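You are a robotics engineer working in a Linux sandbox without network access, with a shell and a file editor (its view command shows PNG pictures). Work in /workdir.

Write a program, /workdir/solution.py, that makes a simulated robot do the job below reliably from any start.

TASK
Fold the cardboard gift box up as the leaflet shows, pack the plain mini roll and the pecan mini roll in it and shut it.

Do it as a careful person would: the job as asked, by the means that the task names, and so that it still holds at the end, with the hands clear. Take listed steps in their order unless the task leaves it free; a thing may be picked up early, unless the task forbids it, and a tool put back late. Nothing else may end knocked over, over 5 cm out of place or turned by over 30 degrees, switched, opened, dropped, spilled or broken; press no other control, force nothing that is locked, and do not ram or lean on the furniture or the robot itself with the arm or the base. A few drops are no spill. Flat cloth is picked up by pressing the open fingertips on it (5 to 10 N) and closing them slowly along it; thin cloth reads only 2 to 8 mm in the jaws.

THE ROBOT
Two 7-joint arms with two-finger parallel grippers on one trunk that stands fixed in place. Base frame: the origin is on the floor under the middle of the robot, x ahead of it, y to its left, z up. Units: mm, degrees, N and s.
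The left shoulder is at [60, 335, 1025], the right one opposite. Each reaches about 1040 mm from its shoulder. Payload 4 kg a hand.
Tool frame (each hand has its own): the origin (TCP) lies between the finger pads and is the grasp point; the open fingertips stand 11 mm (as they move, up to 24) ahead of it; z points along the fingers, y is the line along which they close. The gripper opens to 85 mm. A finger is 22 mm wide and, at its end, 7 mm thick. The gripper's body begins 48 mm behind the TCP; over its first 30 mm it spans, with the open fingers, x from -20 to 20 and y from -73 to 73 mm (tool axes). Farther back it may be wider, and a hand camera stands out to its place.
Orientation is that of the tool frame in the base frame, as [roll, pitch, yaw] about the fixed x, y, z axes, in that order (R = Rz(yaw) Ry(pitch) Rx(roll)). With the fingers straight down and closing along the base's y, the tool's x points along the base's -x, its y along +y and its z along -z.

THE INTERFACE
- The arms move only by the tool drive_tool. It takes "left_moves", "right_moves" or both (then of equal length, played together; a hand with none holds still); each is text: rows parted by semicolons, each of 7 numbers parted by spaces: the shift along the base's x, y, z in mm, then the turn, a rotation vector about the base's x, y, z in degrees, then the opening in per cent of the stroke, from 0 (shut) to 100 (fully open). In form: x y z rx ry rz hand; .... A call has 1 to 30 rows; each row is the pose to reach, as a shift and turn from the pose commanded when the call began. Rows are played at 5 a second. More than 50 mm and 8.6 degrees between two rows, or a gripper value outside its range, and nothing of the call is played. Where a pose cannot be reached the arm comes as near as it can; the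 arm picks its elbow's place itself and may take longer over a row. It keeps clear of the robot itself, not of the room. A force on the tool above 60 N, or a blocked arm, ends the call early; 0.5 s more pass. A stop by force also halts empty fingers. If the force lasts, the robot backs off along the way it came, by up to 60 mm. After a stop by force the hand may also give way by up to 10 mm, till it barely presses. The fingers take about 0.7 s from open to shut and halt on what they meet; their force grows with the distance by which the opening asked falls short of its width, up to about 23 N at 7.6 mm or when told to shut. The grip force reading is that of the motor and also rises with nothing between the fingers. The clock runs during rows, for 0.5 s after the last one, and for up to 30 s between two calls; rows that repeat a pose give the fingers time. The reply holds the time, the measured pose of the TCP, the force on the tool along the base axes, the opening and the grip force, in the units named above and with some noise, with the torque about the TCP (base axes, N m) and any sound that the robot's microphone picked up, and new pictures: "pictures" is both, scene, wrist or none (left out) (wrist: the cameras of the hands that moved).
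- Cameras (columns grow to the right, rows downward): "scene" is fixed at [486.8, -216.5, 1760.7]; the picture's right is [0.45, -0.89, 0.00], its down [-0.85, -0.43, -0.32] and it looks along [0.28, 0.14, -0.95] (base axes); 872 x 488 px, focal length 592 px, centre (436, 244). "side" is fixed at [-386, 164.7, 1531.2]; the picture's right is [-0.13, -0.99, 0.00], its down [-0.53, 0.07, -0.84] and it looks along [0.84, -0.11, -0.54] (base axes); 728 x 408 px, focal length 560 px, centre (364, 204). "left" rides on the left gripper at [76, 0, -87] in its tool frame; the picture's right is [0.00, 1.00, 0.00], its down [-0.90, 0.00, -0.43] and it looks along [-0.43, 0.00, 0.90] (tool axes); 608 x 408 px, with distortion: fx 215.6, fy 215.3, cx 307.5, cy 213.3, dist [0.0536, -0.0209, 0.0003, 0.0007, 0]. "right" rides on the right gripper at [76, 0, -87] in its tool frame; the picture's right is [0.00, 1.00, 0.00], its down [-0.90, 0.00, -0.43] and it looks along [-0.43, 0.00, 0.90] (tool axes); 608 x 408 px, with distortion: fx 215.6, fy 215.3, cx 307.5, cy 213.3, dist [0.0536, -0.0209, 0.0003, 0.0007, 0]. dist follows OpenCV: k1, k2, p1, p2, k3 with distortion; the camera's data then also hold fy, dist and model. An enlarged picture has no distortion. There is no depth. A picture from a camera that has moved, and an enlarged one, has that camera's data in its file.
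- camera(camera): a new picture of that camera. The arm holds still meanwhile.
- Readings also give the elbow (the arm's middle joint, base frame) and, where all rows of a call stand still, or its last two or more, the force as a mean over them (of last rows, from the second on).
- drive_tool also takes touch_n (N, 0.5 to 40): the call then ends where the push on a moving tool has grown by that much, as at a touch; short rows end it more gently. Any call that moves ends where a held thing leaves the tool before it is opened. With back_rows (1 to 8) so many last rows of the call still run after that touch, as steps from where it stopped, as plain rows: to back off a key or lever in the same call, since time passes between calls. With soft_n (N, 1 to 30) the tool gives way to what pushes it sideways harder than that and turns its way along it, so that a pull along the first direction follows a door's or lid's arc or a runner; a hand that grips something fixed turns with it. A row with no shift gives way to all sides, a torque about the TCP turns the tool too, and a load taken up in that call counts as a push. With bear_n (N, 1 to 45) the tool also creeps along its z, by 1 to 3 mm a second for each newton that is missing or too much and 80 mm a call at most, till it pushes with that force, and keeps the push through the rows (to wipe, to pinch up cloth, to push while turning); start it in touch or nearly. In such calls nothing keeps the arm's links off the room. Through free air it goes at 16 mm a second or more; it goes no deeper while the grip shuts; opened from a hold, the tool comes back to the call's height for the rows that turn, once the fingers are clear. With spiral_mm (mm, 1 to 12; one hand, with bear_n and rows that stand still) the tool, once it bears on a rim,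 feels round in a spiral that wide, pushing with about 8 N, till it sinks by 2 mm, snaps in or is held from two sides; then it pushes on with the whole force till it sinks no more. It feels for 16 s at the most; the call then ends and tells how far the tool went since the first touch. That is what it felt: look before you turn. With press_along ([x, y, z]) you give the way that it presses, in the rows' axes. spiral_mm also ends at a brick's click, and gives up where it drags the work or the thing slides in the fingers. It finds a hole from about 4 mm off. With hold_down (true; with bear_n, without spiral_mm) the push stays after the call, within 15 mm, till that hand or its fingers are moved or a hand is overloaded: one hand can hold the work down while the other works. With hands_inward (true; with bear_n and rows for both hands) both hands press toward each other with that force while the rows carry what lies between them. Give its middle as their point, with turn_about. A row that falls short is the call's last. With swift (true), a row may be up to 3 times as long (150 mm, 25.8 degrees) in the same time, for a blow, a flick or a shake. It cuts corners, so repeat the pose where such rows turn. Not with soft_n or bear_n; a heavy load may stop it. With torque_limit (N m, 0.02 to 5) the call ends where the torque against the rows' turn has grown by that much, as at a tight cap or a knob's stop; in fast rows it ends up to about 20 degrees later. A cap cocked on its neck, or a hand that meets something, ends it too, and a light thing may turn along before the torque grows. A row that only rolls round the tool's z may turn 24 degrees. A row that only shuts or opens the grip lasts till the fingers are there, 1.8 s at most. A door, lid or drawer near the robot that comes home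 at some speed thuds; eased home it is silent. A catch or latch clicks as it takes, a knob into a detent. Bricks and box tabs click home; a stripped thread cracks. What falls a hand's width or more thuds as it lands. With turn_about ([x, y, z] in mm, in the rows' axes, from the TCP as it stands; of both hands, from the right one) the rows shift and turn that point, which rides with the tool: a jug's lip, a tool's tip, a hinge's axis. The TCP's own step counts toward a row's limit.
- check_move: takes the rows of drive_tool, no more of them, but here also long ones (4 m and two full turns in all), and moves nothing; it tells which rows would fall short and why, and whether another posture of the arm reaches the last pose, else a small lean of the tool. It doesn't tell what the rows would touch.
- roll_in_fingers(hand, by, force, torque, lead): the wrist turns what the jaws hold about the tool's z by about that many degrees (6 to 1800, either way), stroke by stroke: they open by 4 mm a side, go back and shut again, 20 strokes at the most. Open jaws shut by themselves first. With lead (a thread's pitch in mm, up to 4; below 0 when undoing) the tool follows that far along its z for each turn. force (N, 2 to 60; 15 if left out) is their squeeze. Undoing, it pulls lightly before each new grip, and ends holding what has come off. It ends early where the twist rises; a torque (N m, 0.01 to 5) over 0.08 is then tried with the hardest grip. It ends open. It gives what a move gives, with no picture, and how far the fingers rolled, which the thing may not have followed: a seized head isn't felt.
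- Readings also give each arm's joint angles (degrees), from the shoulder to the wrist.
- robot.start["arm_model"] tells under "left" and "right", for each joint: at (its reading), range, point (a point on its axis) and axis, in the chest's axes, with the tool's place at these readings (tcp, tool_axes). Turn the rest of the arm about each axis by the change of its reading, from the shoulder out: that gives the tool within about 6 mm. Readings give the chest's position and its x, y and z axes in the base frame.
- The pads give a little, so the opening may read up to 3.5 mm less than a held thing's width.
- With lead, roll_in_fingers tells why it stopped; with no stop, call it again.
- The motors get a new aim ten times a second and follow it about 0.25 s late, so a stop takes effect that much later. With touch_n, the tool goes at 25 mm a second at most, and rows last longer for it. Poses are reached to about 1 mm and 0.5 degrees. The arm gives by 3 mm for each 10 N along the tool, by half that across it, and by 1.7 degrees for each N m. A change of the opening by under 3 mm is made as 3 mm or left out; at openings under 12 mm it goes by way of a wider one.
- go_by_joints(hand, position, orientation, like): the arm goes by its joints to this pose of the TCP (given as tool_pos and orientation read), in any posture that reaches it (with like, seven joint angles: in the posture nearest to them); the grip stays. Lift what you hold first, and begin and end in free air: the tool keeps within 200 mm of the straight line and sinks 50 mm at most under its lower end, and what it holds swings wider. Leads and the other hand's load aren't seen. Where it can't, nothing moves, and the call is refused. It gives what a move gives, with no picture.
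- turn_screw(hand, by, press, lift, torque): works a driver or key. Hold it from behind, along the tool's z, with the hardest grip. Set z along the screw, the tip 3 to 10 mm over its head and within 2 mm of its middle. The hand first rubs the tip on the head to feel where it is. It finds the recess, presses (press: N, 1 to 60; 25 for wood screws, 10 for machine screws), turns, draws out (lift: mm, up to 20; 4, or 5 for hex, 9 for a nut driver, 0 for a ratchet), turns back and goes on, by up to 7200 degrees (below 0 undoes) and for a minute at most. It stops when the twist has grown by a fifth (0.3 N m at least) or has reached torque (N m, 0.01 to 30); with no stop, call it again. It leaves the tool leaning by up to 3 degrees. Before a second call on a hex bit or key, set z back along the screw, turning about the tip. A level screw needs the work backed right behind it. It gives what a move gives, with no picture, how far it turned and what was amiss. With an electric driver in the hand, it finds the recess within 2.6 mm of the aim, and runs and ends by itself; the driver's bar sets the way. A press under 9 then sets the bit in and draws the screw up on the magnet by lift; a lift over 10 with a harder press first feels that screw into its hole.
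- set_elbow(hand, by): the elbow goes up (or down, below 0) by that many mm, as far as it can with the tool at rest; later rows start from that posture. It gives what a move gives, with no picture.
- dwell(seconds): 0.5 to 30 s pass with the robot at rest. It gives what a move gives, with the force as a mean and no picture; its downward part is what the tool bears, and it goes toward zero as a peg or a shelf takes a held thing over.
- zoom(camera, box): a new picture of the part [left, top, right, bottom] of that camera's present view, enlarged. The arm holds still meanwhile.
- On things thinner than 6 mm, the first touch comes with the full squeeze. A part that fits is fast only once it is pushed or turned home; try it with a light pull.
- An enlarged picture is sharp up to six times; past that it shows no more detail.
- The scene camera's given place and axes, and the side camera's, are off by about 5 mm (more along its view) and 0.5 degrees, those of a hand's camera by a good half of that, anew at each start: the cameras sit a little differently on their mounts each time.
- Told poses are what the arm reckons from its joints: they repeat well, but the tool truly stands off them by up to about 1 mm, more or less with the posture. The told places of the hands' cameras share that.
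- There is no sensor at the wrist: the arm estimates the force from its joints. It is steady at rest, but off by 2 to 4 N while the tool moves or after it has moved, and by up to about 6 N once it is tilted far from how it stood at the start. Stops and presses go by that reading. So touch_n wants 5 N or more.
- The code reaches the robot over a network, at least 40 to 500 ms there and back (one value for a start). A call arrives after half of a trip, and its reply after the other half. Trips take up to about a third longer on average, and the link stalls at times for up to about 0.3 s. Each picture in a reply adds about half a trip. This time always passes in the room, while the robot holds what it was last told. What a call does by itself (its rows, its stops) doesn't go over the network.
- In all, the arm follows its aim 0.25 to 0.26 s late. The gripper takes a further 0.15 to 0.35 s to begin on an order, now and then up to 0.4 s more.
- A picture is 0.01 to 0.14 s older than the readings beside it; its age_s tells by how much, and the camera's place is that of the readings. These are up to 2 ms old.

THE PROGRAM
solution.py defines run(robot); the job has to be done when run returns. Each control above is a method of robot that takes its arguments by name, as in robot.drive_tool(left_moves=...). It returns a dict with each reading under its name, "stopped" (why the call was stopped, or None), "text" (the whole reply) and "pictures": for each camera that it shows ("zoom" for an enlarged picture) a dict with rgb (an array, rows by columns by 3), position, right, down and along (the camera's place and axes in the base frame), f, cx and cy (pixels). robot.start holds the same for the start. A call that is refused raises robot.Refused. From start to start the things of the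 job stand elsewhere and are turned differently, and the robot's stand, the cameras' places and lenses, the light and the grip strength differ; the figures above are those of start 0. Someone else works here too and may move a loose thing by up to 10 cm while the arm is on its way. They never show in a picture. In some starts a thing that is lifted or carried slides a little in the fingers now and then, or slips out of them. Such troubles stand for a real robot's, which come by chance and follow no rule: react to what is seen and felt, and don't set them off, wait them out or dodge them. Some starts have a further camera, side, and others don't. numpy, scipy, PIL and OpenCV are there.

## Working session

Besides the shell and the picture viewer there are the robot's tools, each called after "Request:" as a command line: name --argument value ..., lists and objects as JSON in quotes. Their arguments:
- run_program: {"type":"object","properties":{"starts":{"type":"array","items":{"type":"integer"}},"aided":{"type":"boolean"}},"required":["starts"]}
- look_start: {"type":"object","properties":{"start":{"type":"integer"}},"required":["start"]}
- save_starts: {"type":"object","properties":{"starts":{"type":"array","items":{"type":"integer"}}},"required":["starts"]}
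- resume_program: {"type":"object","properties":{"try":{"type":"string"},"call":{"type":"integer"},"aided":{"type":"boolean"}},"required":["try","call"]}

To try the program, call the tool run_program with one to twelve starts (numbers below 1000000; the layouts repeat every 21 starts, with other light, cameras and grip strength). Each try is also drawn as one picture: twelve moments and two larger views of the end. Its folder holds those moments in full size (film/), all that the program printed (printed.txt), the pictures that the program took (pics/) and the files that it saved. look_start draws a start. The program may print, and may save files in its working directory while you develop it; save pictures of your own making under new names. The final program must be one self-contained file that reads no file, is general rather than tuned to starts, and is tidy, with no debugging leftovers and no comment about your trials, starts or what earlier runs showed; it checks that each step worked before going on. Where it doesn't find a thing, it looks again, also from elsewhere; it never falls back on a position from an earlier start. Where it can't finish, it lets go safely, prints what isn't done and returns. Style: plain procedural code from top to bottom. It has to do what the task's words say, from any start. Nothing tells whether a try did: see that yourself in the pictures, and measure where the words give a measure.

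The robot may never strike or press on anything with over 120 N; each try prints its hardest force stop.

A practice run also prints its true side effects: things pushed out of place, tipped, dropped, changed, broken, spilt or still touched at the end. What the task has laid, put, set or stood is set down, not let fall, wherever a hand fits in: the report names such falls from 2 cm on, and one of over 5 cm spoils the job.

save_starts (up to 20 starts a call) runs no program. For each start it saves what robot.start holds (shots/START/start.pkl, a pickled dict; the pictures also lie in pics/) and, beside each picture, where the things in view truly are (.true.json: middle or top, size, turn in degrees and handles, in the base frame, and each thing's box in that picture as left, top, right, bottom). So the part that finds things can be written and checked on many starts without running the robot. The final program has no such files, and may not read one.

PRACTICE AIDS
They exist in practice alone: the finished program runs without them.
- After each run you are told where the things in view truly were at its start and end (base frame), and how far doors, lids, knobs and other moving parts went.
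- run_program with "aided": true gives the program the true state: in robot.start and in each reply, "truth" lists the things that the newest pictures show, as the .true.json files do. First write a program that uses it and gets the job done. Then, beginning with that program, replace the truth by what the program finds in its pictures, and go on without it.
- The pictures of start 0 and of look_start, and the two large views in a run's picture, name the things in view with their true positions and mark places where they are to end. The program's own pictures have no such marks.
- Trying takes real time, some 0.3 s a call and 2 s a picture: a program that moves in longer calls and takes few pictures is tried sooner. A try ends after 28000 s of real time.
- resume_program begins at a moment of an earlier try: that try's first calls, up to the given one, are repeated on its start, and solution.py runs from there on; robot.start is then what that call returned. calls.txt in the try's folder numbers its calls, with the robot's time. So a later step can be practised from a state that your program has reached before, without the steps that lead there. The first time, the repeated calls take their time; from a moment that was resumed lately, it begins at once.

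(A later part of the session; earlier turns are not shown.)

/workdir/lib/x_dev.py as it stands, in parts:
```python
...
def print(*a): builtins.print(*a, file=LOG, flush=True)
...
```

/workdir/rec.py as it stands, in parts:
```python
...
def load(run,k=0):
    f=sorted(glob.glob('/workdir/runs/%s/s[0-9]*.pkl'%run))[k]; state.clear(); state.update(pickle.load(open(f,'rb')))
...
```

Request:
resume_program --try "100_start127" --call 554 --aided true

```text
start 127: the program ran to its end; ended at 1304 s after 59 calls; force stops 0; side effects: none; picture: runs/104_start127/film.png
truly, at the start (base frame, mm): cardboard gift box middle [534.0, -49.0, 741.0], turned 59.0 degrees; plain mini roll middle [730.0, -224.0, 767.0], turned -64.0 degrees; cardboard gift box inside top [533.0, -48.0, 743.0], turned 59.0 degrees; pecan mini roll middle [800.0, -367.0, 767.0], turned -64.0 degrees; cardboard gift box right lid wing middle [438.0, 122.0, 741.0], turned to 0.0 degrees (shut 90.0, open 0.0); cardboard gift box right back ear middle [516.0, 88.0, 741.0], turned to 0.0 degrees (shut 90.0, open 0.0); cardboard gift box lid middle [390.0, 37.0, 741.0], turned to -0.0 degrees (shut 90.0, open 0.0); cardboard gift box back wall middle [460.0, -5.0, 741.0], turned to -0.0 degrees (shut 90.0, open 0.0); cardboard gift box lid flap middle [324.0, 76.0, 741.0], turned to 0.0 degrees (shut 90.0, open 0.0); cardboard gift box right side middle [590.0, 45.0, 741.0], turned to 0.0 degrees (shut 90.0, open 0.0); cardboard gift box left lid wing middle [338.0, -45.0, 741.0], turned to 0.0 degrees (shut 90.0, open 0.0); cardboard gift box left back ear middle [405.0, -98.0, 741.0], turned to 0.0 degrees (shut 90.0, open 0.0); cardboard gift box left front ear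 middle [554.0, -187.0, 741.0], turned to -0.0 degrees (shut 90.0, open 0.0); cardboard gift box left side middle [478.0, -142.0, 741.0], turned to 0.0 degrees (shut 90.0, open 0.0); leaflet middle [689.0, 239.0, 873.0], turned -62.0 degrees; cardboard gift box right front ear middle [665.0, 0.0, 741.0], turned to -0.0 degrees (shut 90.0, open 0.0)
truly, at the end (base frame, mm): cardboard gift box middle [551.0, -49.0, 741.0], turned 136.0 degrees; plain mini roll middle [528.0, -74.0, 762.0], turned -44.0 degrees; cardboard gift box inside top [550.0, -50.0, 743.0], turned 136.0 degrees; pecan mini roll middle [800.0, -366.0, 767.0], turned -64.0 degrees; cardboard gift box lid flap middle [425.0, -180.0, 867.0], turned to 58.1 degrees (shut 90.0, open 0.0); cardboard gift box left lid wing middle [514.0, -197.0, 825.0], turned to 101.7 degrees (shut 90.0, open 0.0); cardboard gift box lid middle [453.0, -152.0, 810.0], turned to 0.6 degrees (shut 90.0, open 0.0); cardboard gift box right lid wing middle [404.0, -92.0, 825.0], turned to 100.3 degrees (shut 90.0, open 0.0); cardboard gift box left back ear middle [551.0, -131.0, 766.0], turned to 87.5 degrees (shut 90.0, open 0.0); cardboard gift box back wall middle [495.0, -107.0, 757.0], turned to 40.1 degrees (shut 90.0, open 0.0); cardboard gift box left side middle [612.0, -107.0, 766.0], turned to 89.8 degrees (shut 90.0, open 0.0); cardboard gift box wall top middle [591.0, -7.0, 790.0], turned to 93.4 degrees (shut 90.0, open 0.0); cardboard gift box right back ear middle [469.0, -53.0, 766.0], turned to 87.3 degrees (shut 90.0, open 0.0); cardboard gift box left front ear middle [631.0, -45.0, 766.0], turned to 89.6 degrees (shut 90.0, open 0.0); cardboard gift box inner wall middle [589.0, -9.0, 766.0], turned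 to 85.7 degrees (shut 90.0, open 0.0); cardboard gift box front wall middle [594.0, -4.0, 766.0], turned to 89.4 degrees (shut 90.0, open 0.0)
truly, parts that move: cardboard gift box right lid wing turns from 90 (shut) to 0 (open) degrees: 0 at the start, 0 to 169.8 on the way, 100.3 at the end; cardboard gift box right back ear turns from 90 (shut) to 0 (open) degrees: 0 at the start, -26.8 to 150 on the way, 87.3 at the end; cardboard gift box lid turns from 90 (shut) to 0 (open) degrees: -0 at the start, -0.2 to 11.8 on the way, 0.6 at the end; cardboard gift box back wall turns from 90 (shut) to 0 (open) degrees: -0 at the start, -0.9 to 89.3 on the way, 40.1 at the end; cardboard gift box lid flap turns from 90 (shut) to 0 (open) degrees: 0 at the start, -1.9 to 101.7 on the way, 58.1 at the end; cardboard gift box right side turns from 90 (shut) to 0 (open) degrees: 0 at the start, 0 to 145.9 on the way, 89.8 at the end; cardboard gift box left lid wing turns from 90 (shut) to 0 (open) degrees: 0 at the start, 0 to 172 on the way, 101.7 at the end; cardboard gift box left back ear turns from 90 (shut) to 0 (open) degrees: 0 at the start, -36.9 to 150.1 on the way, 87.5 at the end
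```

```bash
cd /workdir; cut -c1-260 runs/102_start139/log.txt; echo; cut -c1-200 runs/103_start145/log.txt; echo; cut -c1-200 runs/104_start127/log.txt
```

```text
PLAN 0.0 right 1
  glance l [ 1.3  0.2 -0.2]
press #801 | l[ 62. -74.  68.] e[-0.6  0.8 13.5] F[ 8.9 -1.4 25.3] w0.0 | r[-123.  655.  320.] e[0.5 0.2 0.2] F[ 0.3 -0.2  0.5] w43.2 | box[-1. -0.  1.] y0 t0 RFE=90 WT=93 FW=89 IW=86 RS=90 LFE=90 RBE=86 LS=90 BW=39 LBE=86 RW=99
  glance r [-0.4 -2.9 -0.2]
stroke #808 | r[-30. 152. 124.] e[ 0.2 -0.3  0.1] F[0.2 0.  1.3] w62.4 | l[ 63. -71.  68.] e[-1.3  0.4 13.7] F[ 7.2 -1.3 25. ] w0.0 | box[-0.  3.  1.] y0 t0 FL=58 LW=100 BW=44
stroke #810 | r[-30. 104. 160.] e[-0.3 -0.3  0.1] F[-0.8  1.6 -0.9] w62.4 | l[ 63. -71.  68.] e[-1.4 -0.  13.3] F[ 6.9 -1.9 24.5] w0.0 | box[-0.  3.  2.] y0 t0 LID=3 RBE=88 BW=63
stroke #812 | r[-30.  51. 175.] e[ 0.2 -0.5  0.2] F[-1.   1.6  0.7] w62.4 | l[ 63. -72.  68.] e[-1.5 -0.4 13.3] F[ 6.4 -2.2 23.2] w0.0 | box[-0.  3.  2.] y0 t1 LID=5 RBE=89 LBE=89
stroke #814 | r[-30.  33. 175.] e[ 0.2 -0.4 -0. ] F[-0.1  2.1  0.8] w62.4 | l[ 63. -72.  68.] e[-1.5 -0.3 13.3] F[ 5.9 -2.2 22.8] w0.0 | box[-0.  3.  2.] y0 t1
stroke #816 | r[-30.   2. 169.] e[ 0.2 -0.4  0.3] F[0.3 2.5 2.3] w62.4 | l[ 63. -72.  68.] e[-1.7 -0.5 13.5] F[ 5.5 -2.7 22.4] w0.0 | box[-0.  3.  2.] y0 t1 LID=23
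stroke #818 | r[-30. -24. 153.] e[ 0.3  0.3 -0. ] F[0.1 1.4 0.9] w62.4 | l[ 63. -72.  68.] e[-1.7 -0.6 13.5] F[ 4.2 -3.6 21.6] w0.0 | box[-0.  3.  3.] y0 t1 LID=42
stroke #820 | r[-30. -11. 152.] e[-0.4  0.1  0.3] F[-1.4 -0.4  1.8] w38.7 | l[ 63. -73.  68.] e[-2.  -1.9 13.1] F[ 4.3 -3.4 21.8] w0.0 | box[-1.  3.  4.] y0 t2
stroke #822 | r[-30. -25. 144.] e[-0.1 -0.3  1.2] F[1.2 1.9 2.5] w38.7 | l[ 63. -72.  68.] e[-2.1 -0.6 13.2] F[ 3.9 -1.7 20.9] w0.0 | box[-1.  3.  2.] y0 t1 LID=46
stroke #824 | r[-30. -30. 141.] e[ 0.2 -1.2  1.6] F[0.8 0.6 1. ] w38.7 | l[ 63. -72.  68.] e[-2.2 -0.2 13.2] F[ 3.6 -0.9 20.4] w0.0 | box[-1.  3.  1.] y0 t0 FL=60 LID=47
stroke #826 | r[-29. -25. 128.] e[ 0.6 -0.6  0.5] F[-0.4 -1.4  1.3] w51.2 | l[ 63. -72.  68.] e[-2.2 -0.2 13.2] F[ 4.8 -1.5 21.8] w0.0 | box[-1.  3.  1.] y0 t0 FL=72 LID=49
stroke #828 | r[-30. -18. 117.] e[-0.1 -0.5  0.9] F[-0.5 -0.8  1.1] w64.3 | l[ 63. -72.  68.] e[-2.2 -0.2 13.1] F[ 4.8 -1.6 21.7] w0.0 | box[-1.  3.  1.] y0 t0 FL=82
stroke #830 | r[-30. -16. 105.] e[ 0.  -1.   1.8] F[-0.7 -1.2  4. ] w65.3 | l[ 63. -72.  68.] e[-2.2 -0.2 13.1] F[ 4.6 -1.6 21.5] w0.0 | box[-1.  3.  1.] y0 t0 FL=89 LID=55
stroke #832 | r[-30. -14.  96.] e[ 0.  -1.7  2.8] F[ 0.2 -4.2  5.7] w65.9 | l[ 62. -72.  68.] e[-2.3 -0.3 13.1] F[ 4.5 -1.7 21.5] w0.0 | box[-1.  3.  1.] y0 t0 FL=86 LID=68
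stroke #834 | r[-30.  -9.  88.] e[-0.1 -1.5  2.8] F[-1.  -4.4  3.8] w68.0 | l[ 62. -72.  67.] e[-2.3 -0.3 13. ] F[ 4.5 -1.7 21.3] w0.0 | box[-1.  3.  1.] y0 t0 LID=71 FL=99
stroke #836 | r[-30. -13.  85.] e[-0.1 -0.5  3.5] F[-1.2  1.1  7.6] w67.2 | l[ 62. -72.  67.] e[-2.3 -0.3 13. ] F[ 4.3 -1.5 21.1] w0.0 | box[-1.  3.  1.] y0 t0 LID=75 FL=91
    STOP stopped in row 3 (right hand): the held thing left the tool; the commanded pose is now the measured 
stroke #840 | r[-30. -19.  85.] e[-0.3  2.3  8.7] F[ 2.  9. 17.] w70.4 | l[ 62. -72.  67.] e[-2.7 -1.1 12.7] F[ 5.7 -4.  21.8] w0.0 | box[-1.  3.  1.] y0 t0 FL=97 LID=69
stroke #842 | r[-35. -21.  78.] e[-5.1  5.1  7. ] F[-1.1 14.6 15.4] w77.1 | l[ 62. -74.  67.] e[-3.  -2.7 12.5] F[ 3.6 -5.3 20.9] w0.0 | box[-6. -3.  1.] y4 t0
Could not the lid does not go home
SEEN #860 [581.  55. 156.] [ 1.7 -0.8 -0.3] WT 86/93 IW 94/86 BW 5/38 LID 70/31 FL 90/54 LW 95/100 RW 92/98 ('plain', array([ 2., 37., -0.])) ('pecan', array([ -2., -18.,  -0.]))
== shut the lid

  find plain [ 658. -273.   98.] 767.0 [0.1 0.5 0.  0.  0. ]
DIRECT ('right', (0, -30, 180))
PLAN 0.2 right 0
  check plain [ 1.  -0.1  0.   0.   0. ]
  mv #652 1 [ 660.1 -279.1  832.9] e [0.1 0.2 0.1] F [ 1.1 -1.7 -1.8] w 58.1 g 0.1 [659.0, -273.0, 767.0] 0 [125.0, 42.0, 38.0]
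  mv #654 3 [ 660.  -279.5  832.6] e [-0.  -0.2 -0.2] F [ 1.2 -2.  -1.7] w 36.1 g 0.1 [659.0, -273.0, 767.0] 0 [125.0, 42.0, 38.0]
  mv #656 3 [ 660.  -279.5  832.6] e [-0.  -0.2 -0.2] F [ 1.  -2.  -1.7] w 36.1 g 0.1 [659.0, -273.0, 767.0] 0 [125.0, 42.0, 38.0]
  mv #658 1 [ 660.1 -279.5  805.2] e [ 0.1 -0.1 -0.7] F [ 1.7 -0.7 -0.9] w 36.1 g 0.2 [659.0, -273.0, 767.0] 0 [125.0, 42.0, 38.0]
  mv #660 26 [ 661.5 -279.7  786.2] e [ 1.5 -0.3  6.3] F [ 0.5  1.  10.7] w 37.6 g 7.0 [662.0, -272.0, 765.0] 3 [125.0, 42.0, 38.0]
   crept 1.0 [1.4 3.  2.  0.  2. ]
  mv #663 1 [ 660.  -279.1  789.5] e [-0.   0.3 -0.4] F [ 2.3 -1.3 -3.1] w 36.9 g 2.5 [661.0, -271.0, 774.0] 1 [125.0, 42.0, 38.0]
   squeeze 2.4 36.9
  mv #668 1 [ 660.3 -279.3  848.1] e [0.3 0.1 0.2] F [ 1.9 -0.5 -3. ] w 36.9 g 2.7 [661.0, -271.0, 832.0] 1 [125.0, 42.0, 38.0]
  mv #670 10 [686.4 123.8 851.4] e [ 0.4 -1.3  0.6] F [ 2.4  0.  -0.7] w 36.9 g 3.1 [693.0, 128.0, 836.0] 1 [125.0, 42.0, 38.0]
  glance r [-0.3 -1.1  0.3]
   crept 0.5 [ 1.3  1.7  0.6 -0.5  1. ]
  mv #675 1 [642.1 167.8 850.1] e [-0.8  1.1 -0.7] F [ 3.  -0.7 -2.3] w 36.9 g 2.9 [648.0, 173.0, 834.0] 1 [125.0, 42.0, 38.0]
   squeeze 2.4 36.9
  mv #680 1 [641.8 168.  786.1] e [-1.1  1.3 -0.7] F [ 2.4 -1.7 -0.1] w 36.9 g 2.6 [648.0, 172.0, 770.0] 1 [125.0, 42.0, 38.0]
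  mv #682 1 [642.  167.7 778. ] e [-0.9  1.  -0.8] F [ 2.9 -2.4  0.4] w 36.9 g 2.6 [648.0, 172.0, 762.0] 1 [125.0, 42.0, 38.0]
  mv #684 3 [642.5 167.7 778.8] e [-0.4  1.   0. ] F [ 2.5 -1.2  0.2] w 43.7 g 0.7 [648.0, 172.0, 761.0] 0 [125.0, 42.0, 38.0]
  mv #686 1 [641.8 168.6 832.5] e [-1.1  1.9 -1.3] F [ 2.8  0.2 -1.2] w 43.7 g 0.0 [648.0, 172.0, 761.0] 0 [125.0, 42.0, 38.0]
  mv #688 1 [641.4 167.7 928.8] e [-1.5  1.  -0.8] F [ 2.6 -0.8 -2. ] w 43.7 g 0.1 [648.0, 172.0, 761.0] 0 [125.0, 42.0, 38.0]
SEEN #694 [674. 148.  45.] [-0.7 -1.3  0.3] WT 86/91 IW 94/88 ('plain', array([-1., 36.,  1.]))
== pack the pecan roll

  find plain [ 730. -224.  116.] 767.0 [0.7 0.2 0.  0.  0. ]
DIRECT ('right', (0, 0, 0))
PLAN 0.0 right 0
  check plain [ 0.4 -0.2  0.  -0.5  0. ]
  mv #567 1 [ 730.  -224.9  831.1] e [ 0.  -0.4  0.8] F [-0.9 -0.6 -0.6] w 57.9 g 0.1 [730.0, -224.0, 767.0] 0 [125.0, 42.0, 38.0]
  mv #569 3 [ 729.8 -224.8  830.9] e [-0.2 -0.3  0.6] F [-0.6 -0.3 -0.3] w 35.8 g 0.1 [730.0, -224.0, 767.0] 0 [125.0, 42.0, 38.0]
  mv #571 3 [ 729.8 -224.7  830.9] e [-0.2 -0.2  0.6] F [-0.7 -0.2 -0.4] w 35.8 g 0.0 [730.0, -224.0, 767.0] 0 [125.0, 42.0, 38.0]
  mv #573 1 [ 729.5 -224.5  803. ] e [-0.5  0.  -0.4] F [-0.7 -0.6  1.7] w 35.8 g 0.1 [730.0, -224.0, 767.0] 0 [125.0, 42.0, 38.0]
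  mv #575 26 [ 730.6 -224.4  780.2] e [0.6 0.1 2.8] F [-0.8 -0.7  3.1] w 37.1 g 3.6 [728.0, -220.0, 767.0] 0 [125.0, 42.0, 38.0]
   crept 4.5 [ 0.4 -0.1  0.   0.5  0. ]
  mv #578 1 [ 729.5 -225.1  787.2] e [-0.5 -0.6 -0.2] F [ 0.1  0.8 -0.7] w 36.8 g 2.3 [727.0, -220.0, 774.0] 0 [125.0, 42.0, 38.0]
   squeeze 2.4 36.8
  mv #583 1 [ 729.9 -224.9  846. ] e [-0.1 -0.4  0.6] F [-0.6 -0.4 -1.2] w 36.8 g 2.2 [728.0, -220.0, 833.0] 0 [125.0, 42.0, 38.0]
  mv #586 10 [541.3  46.4 849.4] e [-1.3  2.1  1.1] F [ 0.2  0.3 -1.3] w 36.8 g 1.8 [539.0, 48.0, 836.0] 0 [125.0, 42.0, 38.0]
  mv #588 2 [568.6 -31.1 848.3] e [-0.5  0.   0. ] F [-2.4 -0.3 -1.8] w 36.8 g 2.2 [565.0, -27.0, 836.0] 0 [125.0, 42.0, 38.0]
  glance r [-0.8 -0.3 -0.3]
   crept 0.5 [ 0.4 -0.5 -1.   0.4  0. ]
  mv #593 1 [531.1 -78.3 848.4] e [ 0.2 -0.5  0.1] F [-0.6 -0.5 -1.3] w 36.8 g 1.7 [527.0, -74.0, 835.0] 1 [125.0, 42.0, 38.0]
   squeeze 2.2 36.8
  mv #598 1 [531.2 -78.3 784.4] e [ 0.3 -0.5  0.1] F [-0.4  0.4 -1.8] w 36.8 g 2.1 [527.0, -74.0, 771.0] 0 [125.0, 42.0, 38.0]
  mv #600 1 [531.6 -78.2 776.4] e [ 0.7 -0.4  0.1] F [-0.9  0.  -1.9] w 36.8 g 2.4 [528.0, -74.0, 764.0] 0 [125.0, 42.0, 38.0]
  mv #602 3 [531.7 -77.9 777. ] e [ 0.8 -0.1  0.7] F [-0.9 -0.1 -1.1] w 42.9 g 0.1 [528.0, -74.0, 762.0] 0 [125.0, 42.0, 38.0]
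  mv #604 1 [531.  -78.5 831.3] e [ 0.1 -0.7  0. ] F [-2.3 -0.5 -1.7] w 42.9 g 0.0 [528.0, -74.0, 762.0] 0 [125.0, 42.0, 38.0]
  mv #606 1 [531.3 -78.  927.8] e [ 0.4 -0.2  0.4] F [-0.3  0.  -3.1] w 42.9 g 0.0 [528.0, -74.0, 762.0] 0 [125.0, 42.0, 38.0]
SEEN #613 [552. -49. 136.] [-1.4 -0.4 -0. ] WT 86/93 IW 94/86 ('plain', array([-0., 36.,  0.]))
== pack the pecan roll
```

```bash
cd /workdir; ls runs/104_start127/pics | grep png | tr '\n' ' '; python - <<'E'
import cv2,glob,numpy as np,json
A=['/workdir/runs/100_start127/pics/%d_right.png'%n for n in (601,607,617)]
R=sorted(glob.glob('/workdir/runs/104_start127/pics/*_right.png'))
def pos(f): return np.array(json.load(open(f[:-3]+'json'))['position'])
B=[min(R[1:],key=lambda f:np.linalg.norm(pos(f)-pos(a))) for a in A]
for a,b in zip(A,B): print(a[-13:],pos(a),b[-13:],pos(b))
cv2.imwrite('/tmp/m1.png',np.vstack([np.hstack([cv2.resize(cv2.imread(f)[110:350,200:410],None,fx=2,fy=2) for f in L]) for L in (A,B)]))
E
grep -h -B1 -A4 "DIRECT (" runs/09[5-8]_start*/log.txt | grep -E "DIRECT \(|squeeze" | paste -s | sed 's/DIRECT/\n/g' | awk '{print $2,$3,$6,$7,$9,$10}' | sort | awk '{printf "%s | ", $0} END{print ""}' | cut -c1-2500
```

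```text
614_right.png 620_right.png 622_right.png 625_right.png 627_right.png 629_right.png 631_right.png 633_right.png 635_right.png 636_right.png 638_right.png 643_right.png 646_right.png 649_right.png 650_right.png 651_scene.png 652_right.png 654_right.png 659_right.png 661_right.png 663_right.png 665_right.png 667_right.png 670_scene.png 674_right.png 601_right.png [ 763.6 -291.3  943.2] 625_right.png [ 764.7 -292.1  942.3]
607_right.png [ 766.6 -293.1  875.4] 638_right.png [ 762.9 -294.2  874.4]
617_right.png [624.1 -83.9 935. ] 652_right.png [624.5 -83.5 935.8]
      | (-10, 0, 1.7 36.8   | (-10, 0, 1.7 37.2   | (-10, 0, 2.2 36.8   | (-10, 0, 2.4 36.8   | (-10, 15, 1.8 36.8   | (-10, 30, 2.1 36.8   | (0, -15, 1.6 37.2   | (0, -15, 2.0 36.7   | (0, -15, 2.0 37.1   | (0, -15, 2.0 37.2   | (0, -15, 2.3 36.7   | (0, -15, 2.3 36.8   | (0, -30,     | (0, -30,     | (0, -30, 2.0 37.6   | (0, -30, 2.5 36.8   | (0, 0, 1.7 37.2   | (0, 0, 1.9 37.2   | (0, 0, 2.0 37.1   | (0, 0, 2.1 36.8   | (0, 15, 1.7 37.2   | (0, 15, 1.9 37.2   | (0, 15, 2.1 37.2   | (0, 30, 1.1 37.2   | (0, 30, 2.4 37.1   | 
```

View /tmp/m1.png

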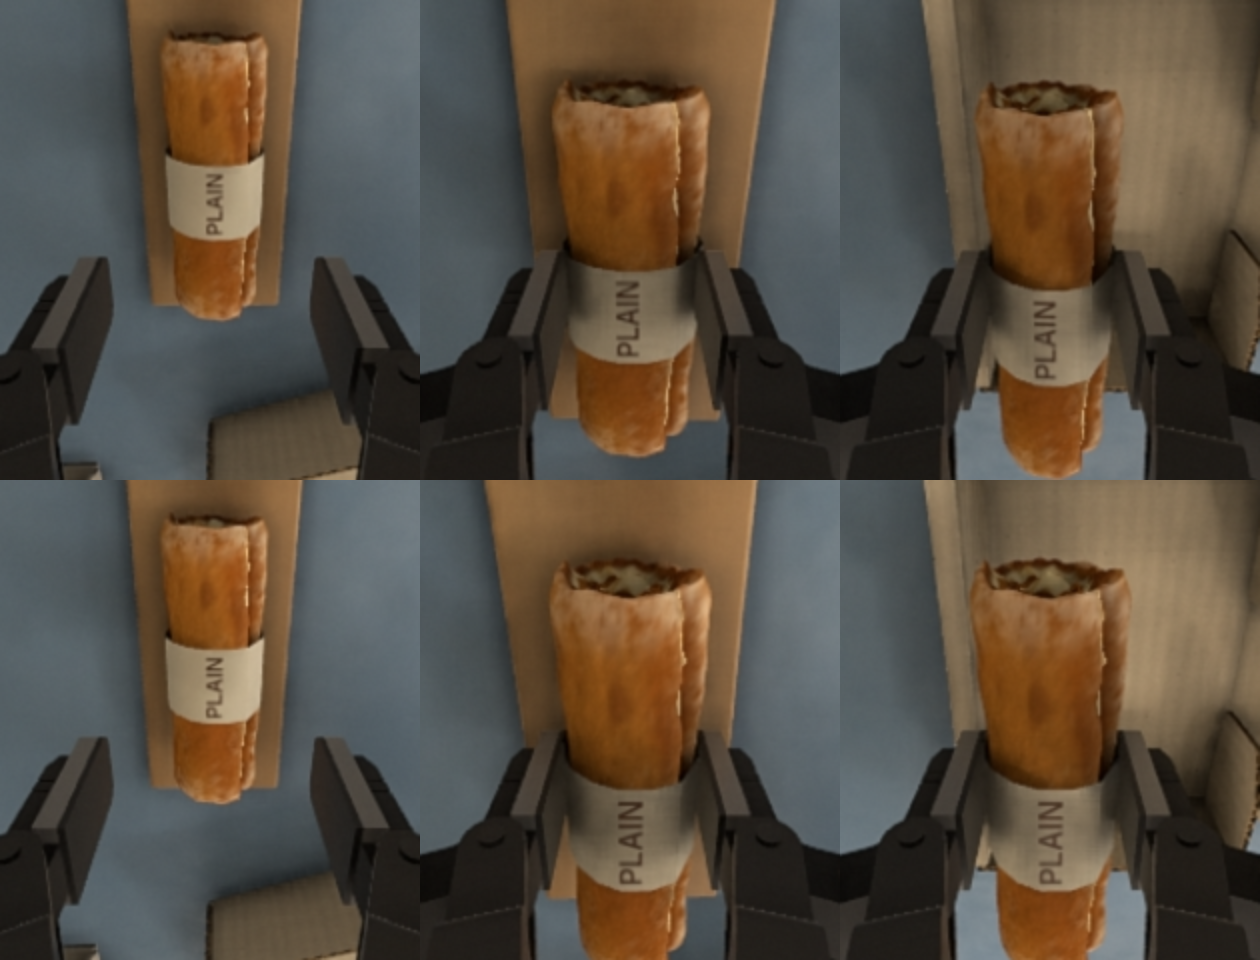

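```bash
cd /workdir; python - <<'E'
import glob,json,os,numpy as np
C=np.array([[0,1,0],[-.902,0,-.431],[-.431,0,.902]]); out=[]
for run in sorted(glob.glob('runs/097_*')+glob.glob('runs/100_*')):
    for f in sorted(glob.glob(run+'/pics/*t.json')):
        j=json.load(open(f)); A=np.array([j['right'],j['down'],j['along']]); R=(np.linalg.inv(C)@A).T; p=np.array(j['position'])-R@(76,0,-87)
        t=p+R[:,2]*22.3
        if t[2]<785:
            along=np.degrees(np.arcsin(abs(R[2,0]))); cross=np.degrees(np.arcsin(abs(R[2,1])))
            out.append('%s:%d/%d:%.0f'%(run[-3:],round(along),round(cross),t[2]-755-11*np.sin(np.radians(along))))
print(' '.join(out))
E
for s in 118 120 122 123; do grep -A22 "== shut the lid" runs/098_start$s/log.txt | grep -E "glance|stroke" | tail -9 | sed -E 's/\| box/|/' | cut -c1-130; echo; done
```

```text
105:45/0:15 105:0/4:23 106:45/0:15 106:0/3:23 106:0/0:1 106:0/0:3 106:15/0:1 107:27/5:23 107:0/0:23 107:0/0:24 107:45/0:16 107:0/3:24 107:15/10:1 107:48/13:3 107:15/10:-6 108:45/0:14 108:0/4:23 108:30/0:4 108:15/0:3 109:0/0:24 109:45/0:15 109:0/4:23 109:30/10:0 109:0/0:4 110:45/0:15 110:0/3:23 110:0/10:0 110:0/10:0 110:0/10:0 110:0/10:3 111:45/0:16 111:0/3:23 111:15/0:2 111:0/0:1 112:0/0:23 112:45/0:14 112:0/3:23 112:30/0:4 112:0/0:0 113:45/0:15 113:0/3:23 113:15/10:1 113:0/10:1 114:45/0:14 114:0/4:23 114:15/0:0 114:0/0:1 115:25/8:24 115:45/0:16 115:0/3:23 115:30/0:0 115:49/7:-1 115:0/0:-9 116:45/0:15 116:0/3:24 116:0/0:1 116:0/0:1 126:45/0:15 126:0/3:23 126:15/0:3 126:0/0:2 127:45/0:15 127:0/4:24 127:0/0:11 127:15/0:2 128:27/5:24 128:0/0:23 128:45/0:16 128:0/3:25 128:15/10:0 128:48/12:1 128:15/10:-7 138:45/0:14 138:0/3:24 138:30/0:2 138:0/0:1 139:0/0:23 139:45/0:16 139:0/3:23 139:30/0:-0 139:50/0:1 139:15/0:-6 140:0/0:23 140:45/0:15 140:0/4:24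 140:0/0:1 140:0/0:1 141:45/0:15 141:0/4:23 141:1/10:1 141:15/10:1 142:0/0:23 142:45/0:15 142:0/3:24 142:30/0:0 142:1/0:1 143:45/0:14 143:0/4:24 143:45/2:-1 143:0/10:-8 143:15/0:2 144:45/0:15 144:0/3:24 144:0/10:-0 144:15/0:2 145:0/0:22 145:0/0:23 145:45/0:18 145:0/4:23 145:30/0:1 145:30/0:1 145:15/0:4 146:0/0:23 146:0/0:24 146:45/0:17 146:0/4:25 146:0/10:0 146:30/10:1
stroke #795 | l[ 30. -29. 139.] e[ 0.3 -0.2 -0.3] F[-0.5 -0.2  2.6] w37.8 |[1. 1. 1.] y0 t0 FL=64 LID=48
stroke #796 | l[ 30. -24. 127.] e[ 0.2 -0.2 -0.4] F[-1.5 -0.6  2.7] w50.7 |[1. 1. 1.] y0 t0 FL=78 LID=49
stroke #797 | l[ 31. -18. 116.] e[ 1.1 -0.3  0.4] F[-1.4 -2.5  1.9] w64.0 |[1. 1. 1.] y0 t0 FL=86
stroke #798 | l[ 31. -15. 103.] e[ 0.7 -0.1 -0.1] F[-1.9 -1.9  3.2] w64.4 |[1. 1. 1.] y0 t0 FL=90 LID=60
stroke #799 | l[ 31. -14.  96.] e[ 1.  -2.3  2.5] F[-1.3 -4.1  7.4] w65.1 |[1. 1. 1.] y0 t0 LID=67
stroke #800 | l[ 31. -10.  89.] e[ 1.  -2.1  3.2] F[-1.1 -3.5  5.8] w67.1 |[1. 1. 1.] y0 t0 LID=70 FL=104
stroke #801 | l[ 31. -15.  84.] e[ 0.9 -1.6  2.5] F[-2.1 -3.7  4.4] w66.3 |[1. 1. 1.] y0 t0 LID=76 FL=96
stroke #804 | l[ 30. -20.  77.] e[0.4 0.6 0.2] F[-1.7 -1.   3.5] w64.0 |[1. 1. 1.] y0 t0 LID=87 FL=91
stroke #805 | l[ 30. -25.  71.] e[0.3 0.5 0.5] F[-2.8 -0.8  3.3] w64.0 |[1. 1. 1.] y0 t0 LID=94 FL=86

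stroke #687 | r[-31. -29. 141.] e[-0.8  0.1  1.4] F[0.6 1.5 2.7] w38.4 |[-0.  1.  1.] y0 t0 FL=62 LID=47
stroke #688 | r[-30. -24. 128.] e[-0.   0.1  0.6] F[0.5 0.8 2.4] w51.2 |[-0.  1.  1.] y0 t0 FL=77
stroke #689 | r[-30. -17. 116.] e[-0.4  0.5  0.3] F[-0.3  0.8  2.4] w64.8 |[-0.  1.  1.] y0 t0 FL=86 LID=48
stroke #690 | r[-31. -15. 104.] e[-0.6  0.3  1.3] F[ 0.6 -0.6  3.5] w65.2 |[-0.  1.  1.] y0 t0 FL=92 LID=56
stroke #691 | r[-31. -13.  94.] e[-0.8 -0.6  0.5] F[ 0.9 -1.6  3.3] w64.0 |[-0.  1.  1.] y0 t0 FL=94 LID=69
stroke #692 | r[-31.  -9.  90.] e[-0.5 -1.2  4.4] F[-0.3 -1.7  7.3] w65.2 |[-0.  1.  1.] y0 t0 LID=70 FL=104
stroke #693 | r[-31. -14.  85.] e[-0.8 -1.1  3.5] F[-0.4 -0.5  7.5] w64.4 |[-0.  1.  1.] y0 t0 LID=76 FL=96
stroke #694 | r[-30. -20.  78.] e[0.3 0.9 1.1] F[-1.1  3.2  3.4] w63.6 |[-0.  1.  1.] y0 t0 LID=86 FL=92
stroke #695 | r[-30. -26.  71.] e[-0.1 -0.   0.6] F[0.5 1.4 2. ] w63.6 |[-0.  1.  1.] y0 t0 LID=93 FL=87

stroke #832 | l[ 30. -29. 140.] e[0.2 0.5 1. ] F[-0.7 -1.9  4.4] w38.7 |[1. 1. 1.] y0 t0 FL=65 LID=47
stroke #833 | l[ 30. -25. 127.] e[ 0.2 -1.1  0.2] F[-1.8 -1.5  3.2] w51.3 |[1. 1. 1.] y0 t0 FL=75 LID=49
stroke #834 | l[ 30. -18. 116.] e[ 0.2 -0.9  0. ] F[ 0.9 -1.4  3.8] w64.0 |[1. 1. 1.] y0 t0 FL=87
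stroke #835 | l[ 30. -16. 104.] e[ 0.1 -0.6  1. ] F[-0.5 -1.5  5.4] w64.5 |[1. 1. 1.] y0 t0 FL=91 LID=58
stroke #836 | l[ 30. -14.  96.] e[ 0.2 -1.7  2.6] F[-0.7 -4.8  7. ] w65.1 |[1. 1. 1.] y0 t0 LID=68
stroke #837 | l[ 30. -10.  88.] e[ 0.2 -2.1  2.2] F[-1.5 -2.5  7.7] w66.4 |[1. 1. 1.] y0 t0 LID=72 FL=104
stroke #838 | l[ 30. -14.  84.] e[ 0.2 -1.3  2.1] F[-0.9 -2.4  8. ] w65.6 |[1. 1. 1.] y0 t0 LID=76 FL=96
stroke #841 | l[ 31. -21.  76.] e[ 0.6  0.1 -0.3] F[-1.6 -0.6  5.2] w64.0 |[3. 2. 1.] y0 t0 LID=88 FL=91
stroke #842 | l[ 30. -26.  71.] e[0.3 0.1 0.3] F[-1.4  0.5  3.7] w64.0 |[3. 2. 1.] y0 t0 LID=94 FL=86

stroke #659 | l[-29. -30. 139.] e[ 0.7 -0.7 -0.2] F[ 0.1 -2.3  0.9] w38.9 |[ 1. -1.  1.] y0 t0 FL=68 LID=47
stroke #660 | l[-29. -25. 126.] e[ 0.7 -1.3 -0.8] F[ 1.5 -1.   1.7] w51.2 |[ 1. -1.  1.] y0 t0 FL=79 LID=49
stroke #661 | l[-30. -19. 115.] e[ 0.3 -1.3 -1. ] F[-0.  -2.5  2.6] w64.0 |[ 1. -1.  1.] y0 t0 FL=88 LID=50
stroke #662 | l[-29. -16. 103.] e[ 0.7 -0.6 -0.5] F[ 0.7 -2.1  3.1] w64.0 |[ 1. -1.  1.] y0 t0 FL=91 LID=62
stroke #663 | l[-29. -13.  95.] e[ 1.  -1.3  1.1] F[ 0.  -3.7  3.9] w65.5 |[ 1. -1.  1.] y0 t0 FL=98 LID=67
stroke #664 | l[-29.  -8.  87.] e[ 1.2 -0.6  1.3] F[-0.5 -1.3  4.3] w66.8 |[ 1. -1.  1.] y0 t0 LID=70 FL=114
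stroke #665 | l[-29. -13.  83.] e[ 1.2 -0.1  1.5] F[ 0.8 -0.5  4.1] w66.4 |[ 1. -1.  1.] y0 t0 LID=75 FL=108
stroke #668 | l[-29. -21.  78.] e[0.9 0.4 0.8] F[ 0.4 -0.7  4. ] w64.5 |[ 1. -1.  1.] y0 t0 LID=86 FL=92
stroke #669 | l[-30. -25.  72.] e[-0.1  0.8  0.8] F[0.1 0.5 1.3] w64.0 |[ 1. -1.  1.] y0 t0 LID=95 FL=85
```

```bash
cd /workdir; ls; wc -l lib/*; cat mk.sh mkfinal.sh; cat my/m_res.py
```

```text
all.sh
dbg.py
ed.py
fake.py
last.sh
lg.sh
lib
log.txt
mk.sh
mkfinal.sh
mont.py
my
old
pics
rec.py
replay.py
rp.py
runs
shots
solution.py
src
start0
sum.sh
t_cal.py
t_insp.py
t_model.py
t_roll.py
t_roll2.py
t_rollcol.py
t_rollpics.py
t_room.py
tr.sh
     6 lib/a_0doc.py
   352 lib/a_base.py
    75 lib/b_box.py
   238 lib/c_room.py
   444 lib/d_sight.py
   283 lib/e_plan.py
   279 lib/f_ops.py
   240 lib/g_rolls.py
    72 lib/h_main.py
   121 lib/x_dev.py
  2110 total
#!/bin/bash
# usage: mk.sh [main.py] : development build
cd /workdir; cat lib/[a-w]_*.py lib/x_dev.py $1 > solution.py; python -m pyflakes solution.py 2>/dev/null | grep -v redefinition; python -c "import solution"
#!/bin/bash
cd /workdir; cat lib/[a-w]_*.py > solution.py; python -c "import solution"

def run(robot):
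    t=robot.start['time']; s,calls={1217:(127,554),1478:(139,791),1189:(145,637)}[min((1217,1478,1189),key=lambda k:abs(k-t))]
    begin(robot,calls); aim_,op=state['aim'],state['opening']
    state.update(pickle.load(open('/workdir/my/s%d.pkl'%s,'rb'))); state.update(aim=aim_,opening=op,calls=calls,said={})
    try:
        if s==139:
            global play
            def play(hand,*strokes):
                for st in strokes: _play(hand,st); shot('scene'); say('stroke',hand,OTHER[hand])
            try: shut_lid()
            except Trouble as e: print('Could not',e); shot('scene',*HANDS); back_off()
            inspect()
        else:
            global move
            _move=move
            def move(h,*a,**k):
                _move(h,*a,**k)
                if h in state['busy']:
                    shot(h); r=state['reply']; t=truth().get('plain mini roll',{})
                    print('  mv #%d'%state['calls'],len(a),measured(h)[:3,3],'e',given(h),'F',force(h),'w',width(h),'g',r[h+'_grip_force'],t.get('centre'),t.get('tilt'),t.get('size'))
            pack_roll('plain'); inspect()
    except Trouble as e: print('TROUBLE',e)
```

```bash
cd /workdir; cat lib/g_rolls.py
```

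```text
# ---------------------------------------------------------------- packing

def roll_grasp(grasp, opening=37.0, depth=9.0):
    """The hand's pose on a roll, leaning across it and along it, as deep as the lower finger allows at an opening."""
    cross, along, spin = grasp
    short = max(-depth, ((opening / 2 + 7) * abs(np.sin(np.radians(cross))) - 18.5) / np.cos(np.radians(cross)))
    return (turn(X, cross) @ shift(-along / 8, 0, short + PAD / 2 * abs(np.sin(np.radians(along))))
            @ turn(Y, along) @ aim((0, 0, tip(opening)), -Z, Y) @ turn(Z, spin))


def way_in(grasp):
    """The way (roll frame) from which the fingers come down on a roll."""
    return turn(X, grasp[0])[:3, 2]


ROCKING = np.array([turn(Y, degrees, 14 * Z) for degrees in (-4, 4)])


def grasps(names, roll, crosses, alongs):
    """The ways to pick up a roll, with some rolls not counted as obstacles, best first: cost, hand and grasp."""
    choices = list(itertools.product(crosses, alongs, (0, 180)))
    runs = np.array([[*roll_grasp(grasp, depth=12) @ ROCKING, shift(*(way_in(grasp) * 50)) @ roll_grasp(grasp)]
                     for grasp in choices])
    costs = {hand: strain(hand, roll @ runs, 50, obstacles(*names), 731) for hand in HANDS}
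    return sorted((cost + abs(grasp[0]) / 8 + abs(grasp[1]) / 30 + distrust((hand, grasp[2])), hand, grasp)
                  for hand in HANDS for cost, grasp in zip(costs[hand], choices) if cost < IMPOSSIBLE)


def ease(*arguments):
    """The cost of the best of those ways."""
    return min([IMPOSSIBLE] + [cost for cost, _, _ in grasps(*arguments)])


def squeeze(hand):
    """The grip force, as a mean of a few readings."""
    return np.mean([call("dwell", seconds=0.5)[hand + "_grip_force"] for _ in range(3)])


def set_jaws(hand, opening):
    """Bring empty jaws to an opening that they keep when something soft spreads them.

    They squeeze hard on whatever holds them wider than asked. So a little more is asked for once they are there,
    a change that is too small to be made.
    """
    grip(hand, opening)
    grip(hand, width(hand) + 1.1)


def pick_up(name, roll, hand, grasp, newtons):
    """Rock jaws that are slightly too narrow down over a roll, and raise it a little. Tells where the hand took it."""
    way, before = way_in(grasp), shift(*(way_in(grasp) * 50)) @ roll_grasp(grasp)
    opening = np.hypot(ROLL[1] * way[2], ROLL[2] * way[1]) - 5.7
    state["choice"] = hand, grasp[2]
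    park(OTHER[hand])
    travel(hand, shift(z=25) @ roll @ before, 58)
    state["busy"].add(hand)
    for _ in range(4):
        roll = check_roll(name, roll, hand)
        move(hand, roll @ before)
        set_jaws(hand, opening)
        deep = roll_grasp(grasp, opening, 12)
        move(hand, roll @ shift(*(26 * way)) @ deep)
        rocking = [roll @ shift(*(far * way)) @ deep @ ROCKING[far % 2] for far in range(25, 0, -1)]
        move(hand, *rocking, roll @ deep, swing=8.5)
        crept = band_offset(look(hand), name, roll)
        nudge(hand, 10 * Z, step=4)
        held = squeeze(hand)
        if held > newtons:
            del state["blocks"][name]
            state["loads"][hand] = np.linalg.inv(roll_grasp(grasp)) @ shift(crept)
            return roll @ roll_grasp(grasp)
        nudge(hand, -7 * Z, step=4)
        grip(hand, 46)
        move(hand, roll @ before, shift(z=25) @ roll @ before, opening=[46, 58], step=20)
        opening -= min(2.4, (1.9 - held) / 0.55)
    raise Trouble("the fingers did not get the %s roll" % name)


def set_down(name, hand, pose, loose, opening, way):
    """Lower a roll to where the hand is to leave it, and draw the fingers off."""
    if squeeze(hand) < 0.45:
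        del state["loads"][hand]
        raise Trouble("the %s roll slipped out" % name)
    move(hand, shift(z=8) @ pose, step=20)
    move(hand, pose, step=4)
    move(hand, *[loose] * 3, opening=opening)
    del state["loads"][hand]
    nudge(hand, 55 * way, step=15)


def nearer_place(name, roll, hand, grasp):
    """Where on the table, if anywhere, a hand can lay a far roll so that it can be taken from above."""
    held, blocks = roll_grasp(grasp), obstacles(name)
    places = np.mgrid[-300:301:30, -300:301:30, -40:41:20].reshape(3, -1).T
    goals = shift(z=19) @ flat_pose(*(places + (*roll[:2, 3], yaw_of(roll))).T)
    room = np.minimum(look_up("free", carry(goals, ROLL_CORE)), look_up("inside", carry(goals, ROLL_CORE))).min(-1)
    costs = np.linalg.norm(places / (200, 200, 60), axis=1) + shortfall((room - 30) / 40)
    best = (IMPOSSIBLE, None)
    for k in np.argsort(costs):
        if costs[k] > best[0] - 0.3:
            break
        way = np.array(between(roll, goals[k], 25)) @ shift(z=10)
        cost = costs[k] + strain(hand, np.r_[way[len(way) // 2:], [goals[k]]] @ held, 50, blocks, reach=731)
        cost += shortfall((min(block_gap(carry(way, ROLL_CORE), block, 21) for block in blocks) - 10) / 20)
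        if cost < best[0]:
            best = min(best, (cost + ease([name], goals[k], [0], (-15, 0, 15)), goals[k]), key=lambda entry: entry[0])
    return best[1]


def bring_nearer(name, roll, hand, grasp, goal):
    pick_up(name, roll, hand, grasp, 0.8)
    pose = goal @ roll_grasp(grasp)
    move(hand, shift(z=max(10, (state["aim"][hand] - pose)[2, 3])) @ pose, step=14, swing=4)
    set_down(name, hand, pose, goal @ roll_grasp(grasp, 46), 46, goal[:3, :3] @ way_in(grasp))
    note_roll(name, goal)


def board_drag(board, way, *besides):
    """The cost, hand and pose with which a fingertip, set down clear of the rolls, slides the board some way."""
    blocks = obstacles(*BANDS, *besides)
    path = carry(np.array(between(board, shift(*way) @ board, 25)), BOARD_TOP).reshape(-1, 1, 1, 3)
    fresh = path[block_gap(path, (board, BOARD_TOP[0], BOARD_TOP[-1]), 0) > 45]
    room = min(look_up("free", fresh).min(initial=99), look_up("inside", path).min() + 15,
               *[block_gap(fresh, block, 15).min(initial=99) for block in blocks])
    poses = board @ np.array([fingertip((x, 10 * side, BOARD), 90 * side + aside, lean, roll)
                              for x, side, aside, lean, roll in itertools.product(
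                                  range(-12, 13, 4), (-1, 1), (0, -15, 15), (30, 40, 45, 50, 55), (0, 180))])
    fingers = carry(poses, [(x, 0, z) for x in (-PAD / 2, PAD / 2) for z in (tip(0), 5, -15)])[:, None]
    costs = shortfall((room - 5) / 25) + sum(shortfall((block_gap(fingers, state["blocks"][name], 0) - 10) / 10)
                                             for name in BANDS if name in state["blocks"])
    runs = np.array([shift(*(part * way + rise * Z)) for part in (0, 0.5, 1) for rise in (0, 50)]) @ poses[:, None]
    costs = np.array([costs + strain(hand, runs, 0, blocks) for hand in HANDS])
    side, k = np.unravel_index(costs.argmin(), costs.shape)
    return costs[side, k], HANDS[side], poses[k]


def drag_board(board, way):
    cost, hand, pose = board_drag(board, way)
    if cost >= IMPOSSIBLE:
        raise Trouble("the serving board cannot be moved")
    park(OTHER[hand])
    travel(hand, shift(z=50) @ pose, 0)
    state["busy"].add(hand)
    move(hand, shift(z=-6) @ pose, step=10)
    state["board"] = shift(*way) @ board
    nudge(hand, way, step=8)
    nudge(hand, 56 * Z, step=15)


def draw_board(roll):
    """Put the carton aside, and draw the board nearer with the rolls on it. Tells whether there is room for that."""
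    board = find_board(*[roll @ shift(x) for x in (-80, 80)])
    riders = [block[0] for name, block in state["blocks"].items() if name in BANDS and on_board(block[0])]
    options = [(IMPOSSIBLE * len(riders), None, None)]
    for way in sorted(np.mgrid[-270:-29:30, -180:181:45, :1].reshape(3, -1).T, key=np.linalg.norm):
        cost = np.linalg.norm(way) / 200 + sum(
            ease([*BANDS, "carton"], shift(*way) @ rider, range(-20, 21, 10), range(-45, 46, 15)) for rider in riders)
        if cost < options[-1][0]:
            drag, _, pose = board_drag(board, way, "carton")
            if drag < IMPOSSIBLE and cost + drag < options[-1][0]:
                options.append((cost + drag, way, pose))
    _, way, pose = options[-1]
    if way is None:
        return False
    swept = np.r_[carry(board, BOARD_TOP), carry(pose, HAND_BALLS[:11, :3])]
    swept = np.r_[swept, swept + way, carry(state.setdefault("board's place", board), BOARD_TOP)]
    state["lane"] = distance_to(painted(MAP.shape, cv2.convexHull(cells(swept).astype(np.float32))[:, 0]))
    arrange(ways_into_tray((0, 0, 0)))
    drag_board(find_board(board), way)
    inspect()
    return True


def return_board():
    """Slide the board back to where it stood."""
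    for _ in range(3):
        board = find_board(state["board"], state["board's place"])
        way = (state["board's place"] - board)[:3, 3]
        if np.linalg.norm(way) < 15:
            del state["board"]
            state["lane"] = NO_LANE
            return
        drag_board(board, way)
        let_go()


def ways_into_tray(grasp):
    """Ways to lay a roll in the carton: at the back or, if the other one lies there, at the front."""
    place = -18 if any(other[1, 3] > 5 for other in state["packed"].values()) else 35
    return [[[(shift(0, y, z) @ turn(Z, spin) @ roll_grasp(grasp), 42)
              for y, z in ((-25, 95), (place, 95), (place, CARD + 20))]] for spin in (0, 180)]


def direct_grasp(name, roll):
    """The hand and the grasp, or None, with which a roll is best taken from where it lies into the carton."""
    best = (np.inf, None)
    for cost, hand, grasp in grasps([name], roll, (0, -10, 10), range(-30, 31, 15)):
        if cost < min(5, best[0] - 1):
            with suppress(Trouble):
                best = min(best, (cost + choose(ways_into_tray(grasp), (), (), [], [hand])["cost"], (hand, grasp)))
    return best[1]


def pack_roll(name):
    """Get a roll within easy reach, and lay it in the carton."""
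    for _ in range(4):
        roll = find_roll(name)
        if name in state["packed"]:
            return
        direct = direct_grasp(name, roll)
        if direct:
            break
        far = grasps([name], roll, np.arange(-35, 36, 2.5), range(-50, 51, 5))
        goal = nearer_place(name, roll, *far[0][1:]) if far else None
        if on_board(roll) and (goal is None or abs(far[0][2][0]) > 20) and draw_board(roll):
            continue
        if goal is None:
            raise Trouble("the %s roll is out of reach" % name)
        bring_nearer(name, roll, *far[0][1:], goal)
    else:
        raise Trouble("the %s roll does not come within reach" % name)
    hand, grasp = direct
    stroke, = arrange(ways_into_tray(grasp), hands=[hand])["way"]
    origin = pick_up(name, roll, hand, grasp, 1.25)
    try:
        nudge(hand, 58 * Z, step=15)
        travel(hand, state["box"] @ stroke[0][0])
        glance(hand)
    except Trouble:
        travel(hand, shift(z=68) @ origin)
        set_down(name, hand, origin, origin, 50, Z)
        raise
    # The lid's wings come down close beside the roll's ends, so it must lie in the middle however it is held.
    load = state["loads"][hand]
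    load = load @ shift(0.85 * band_offset(look(hand), name, measured(hand) @ load))
    over, down = [pose @ np.linalg.inv(load @ roll_grasp(grasp)) for pose, _ in stroke[1:]]
    work(hand, over, step=20)
    set_down(name, hand, *[state["box"] @ down] * 2, 43, Z)
```

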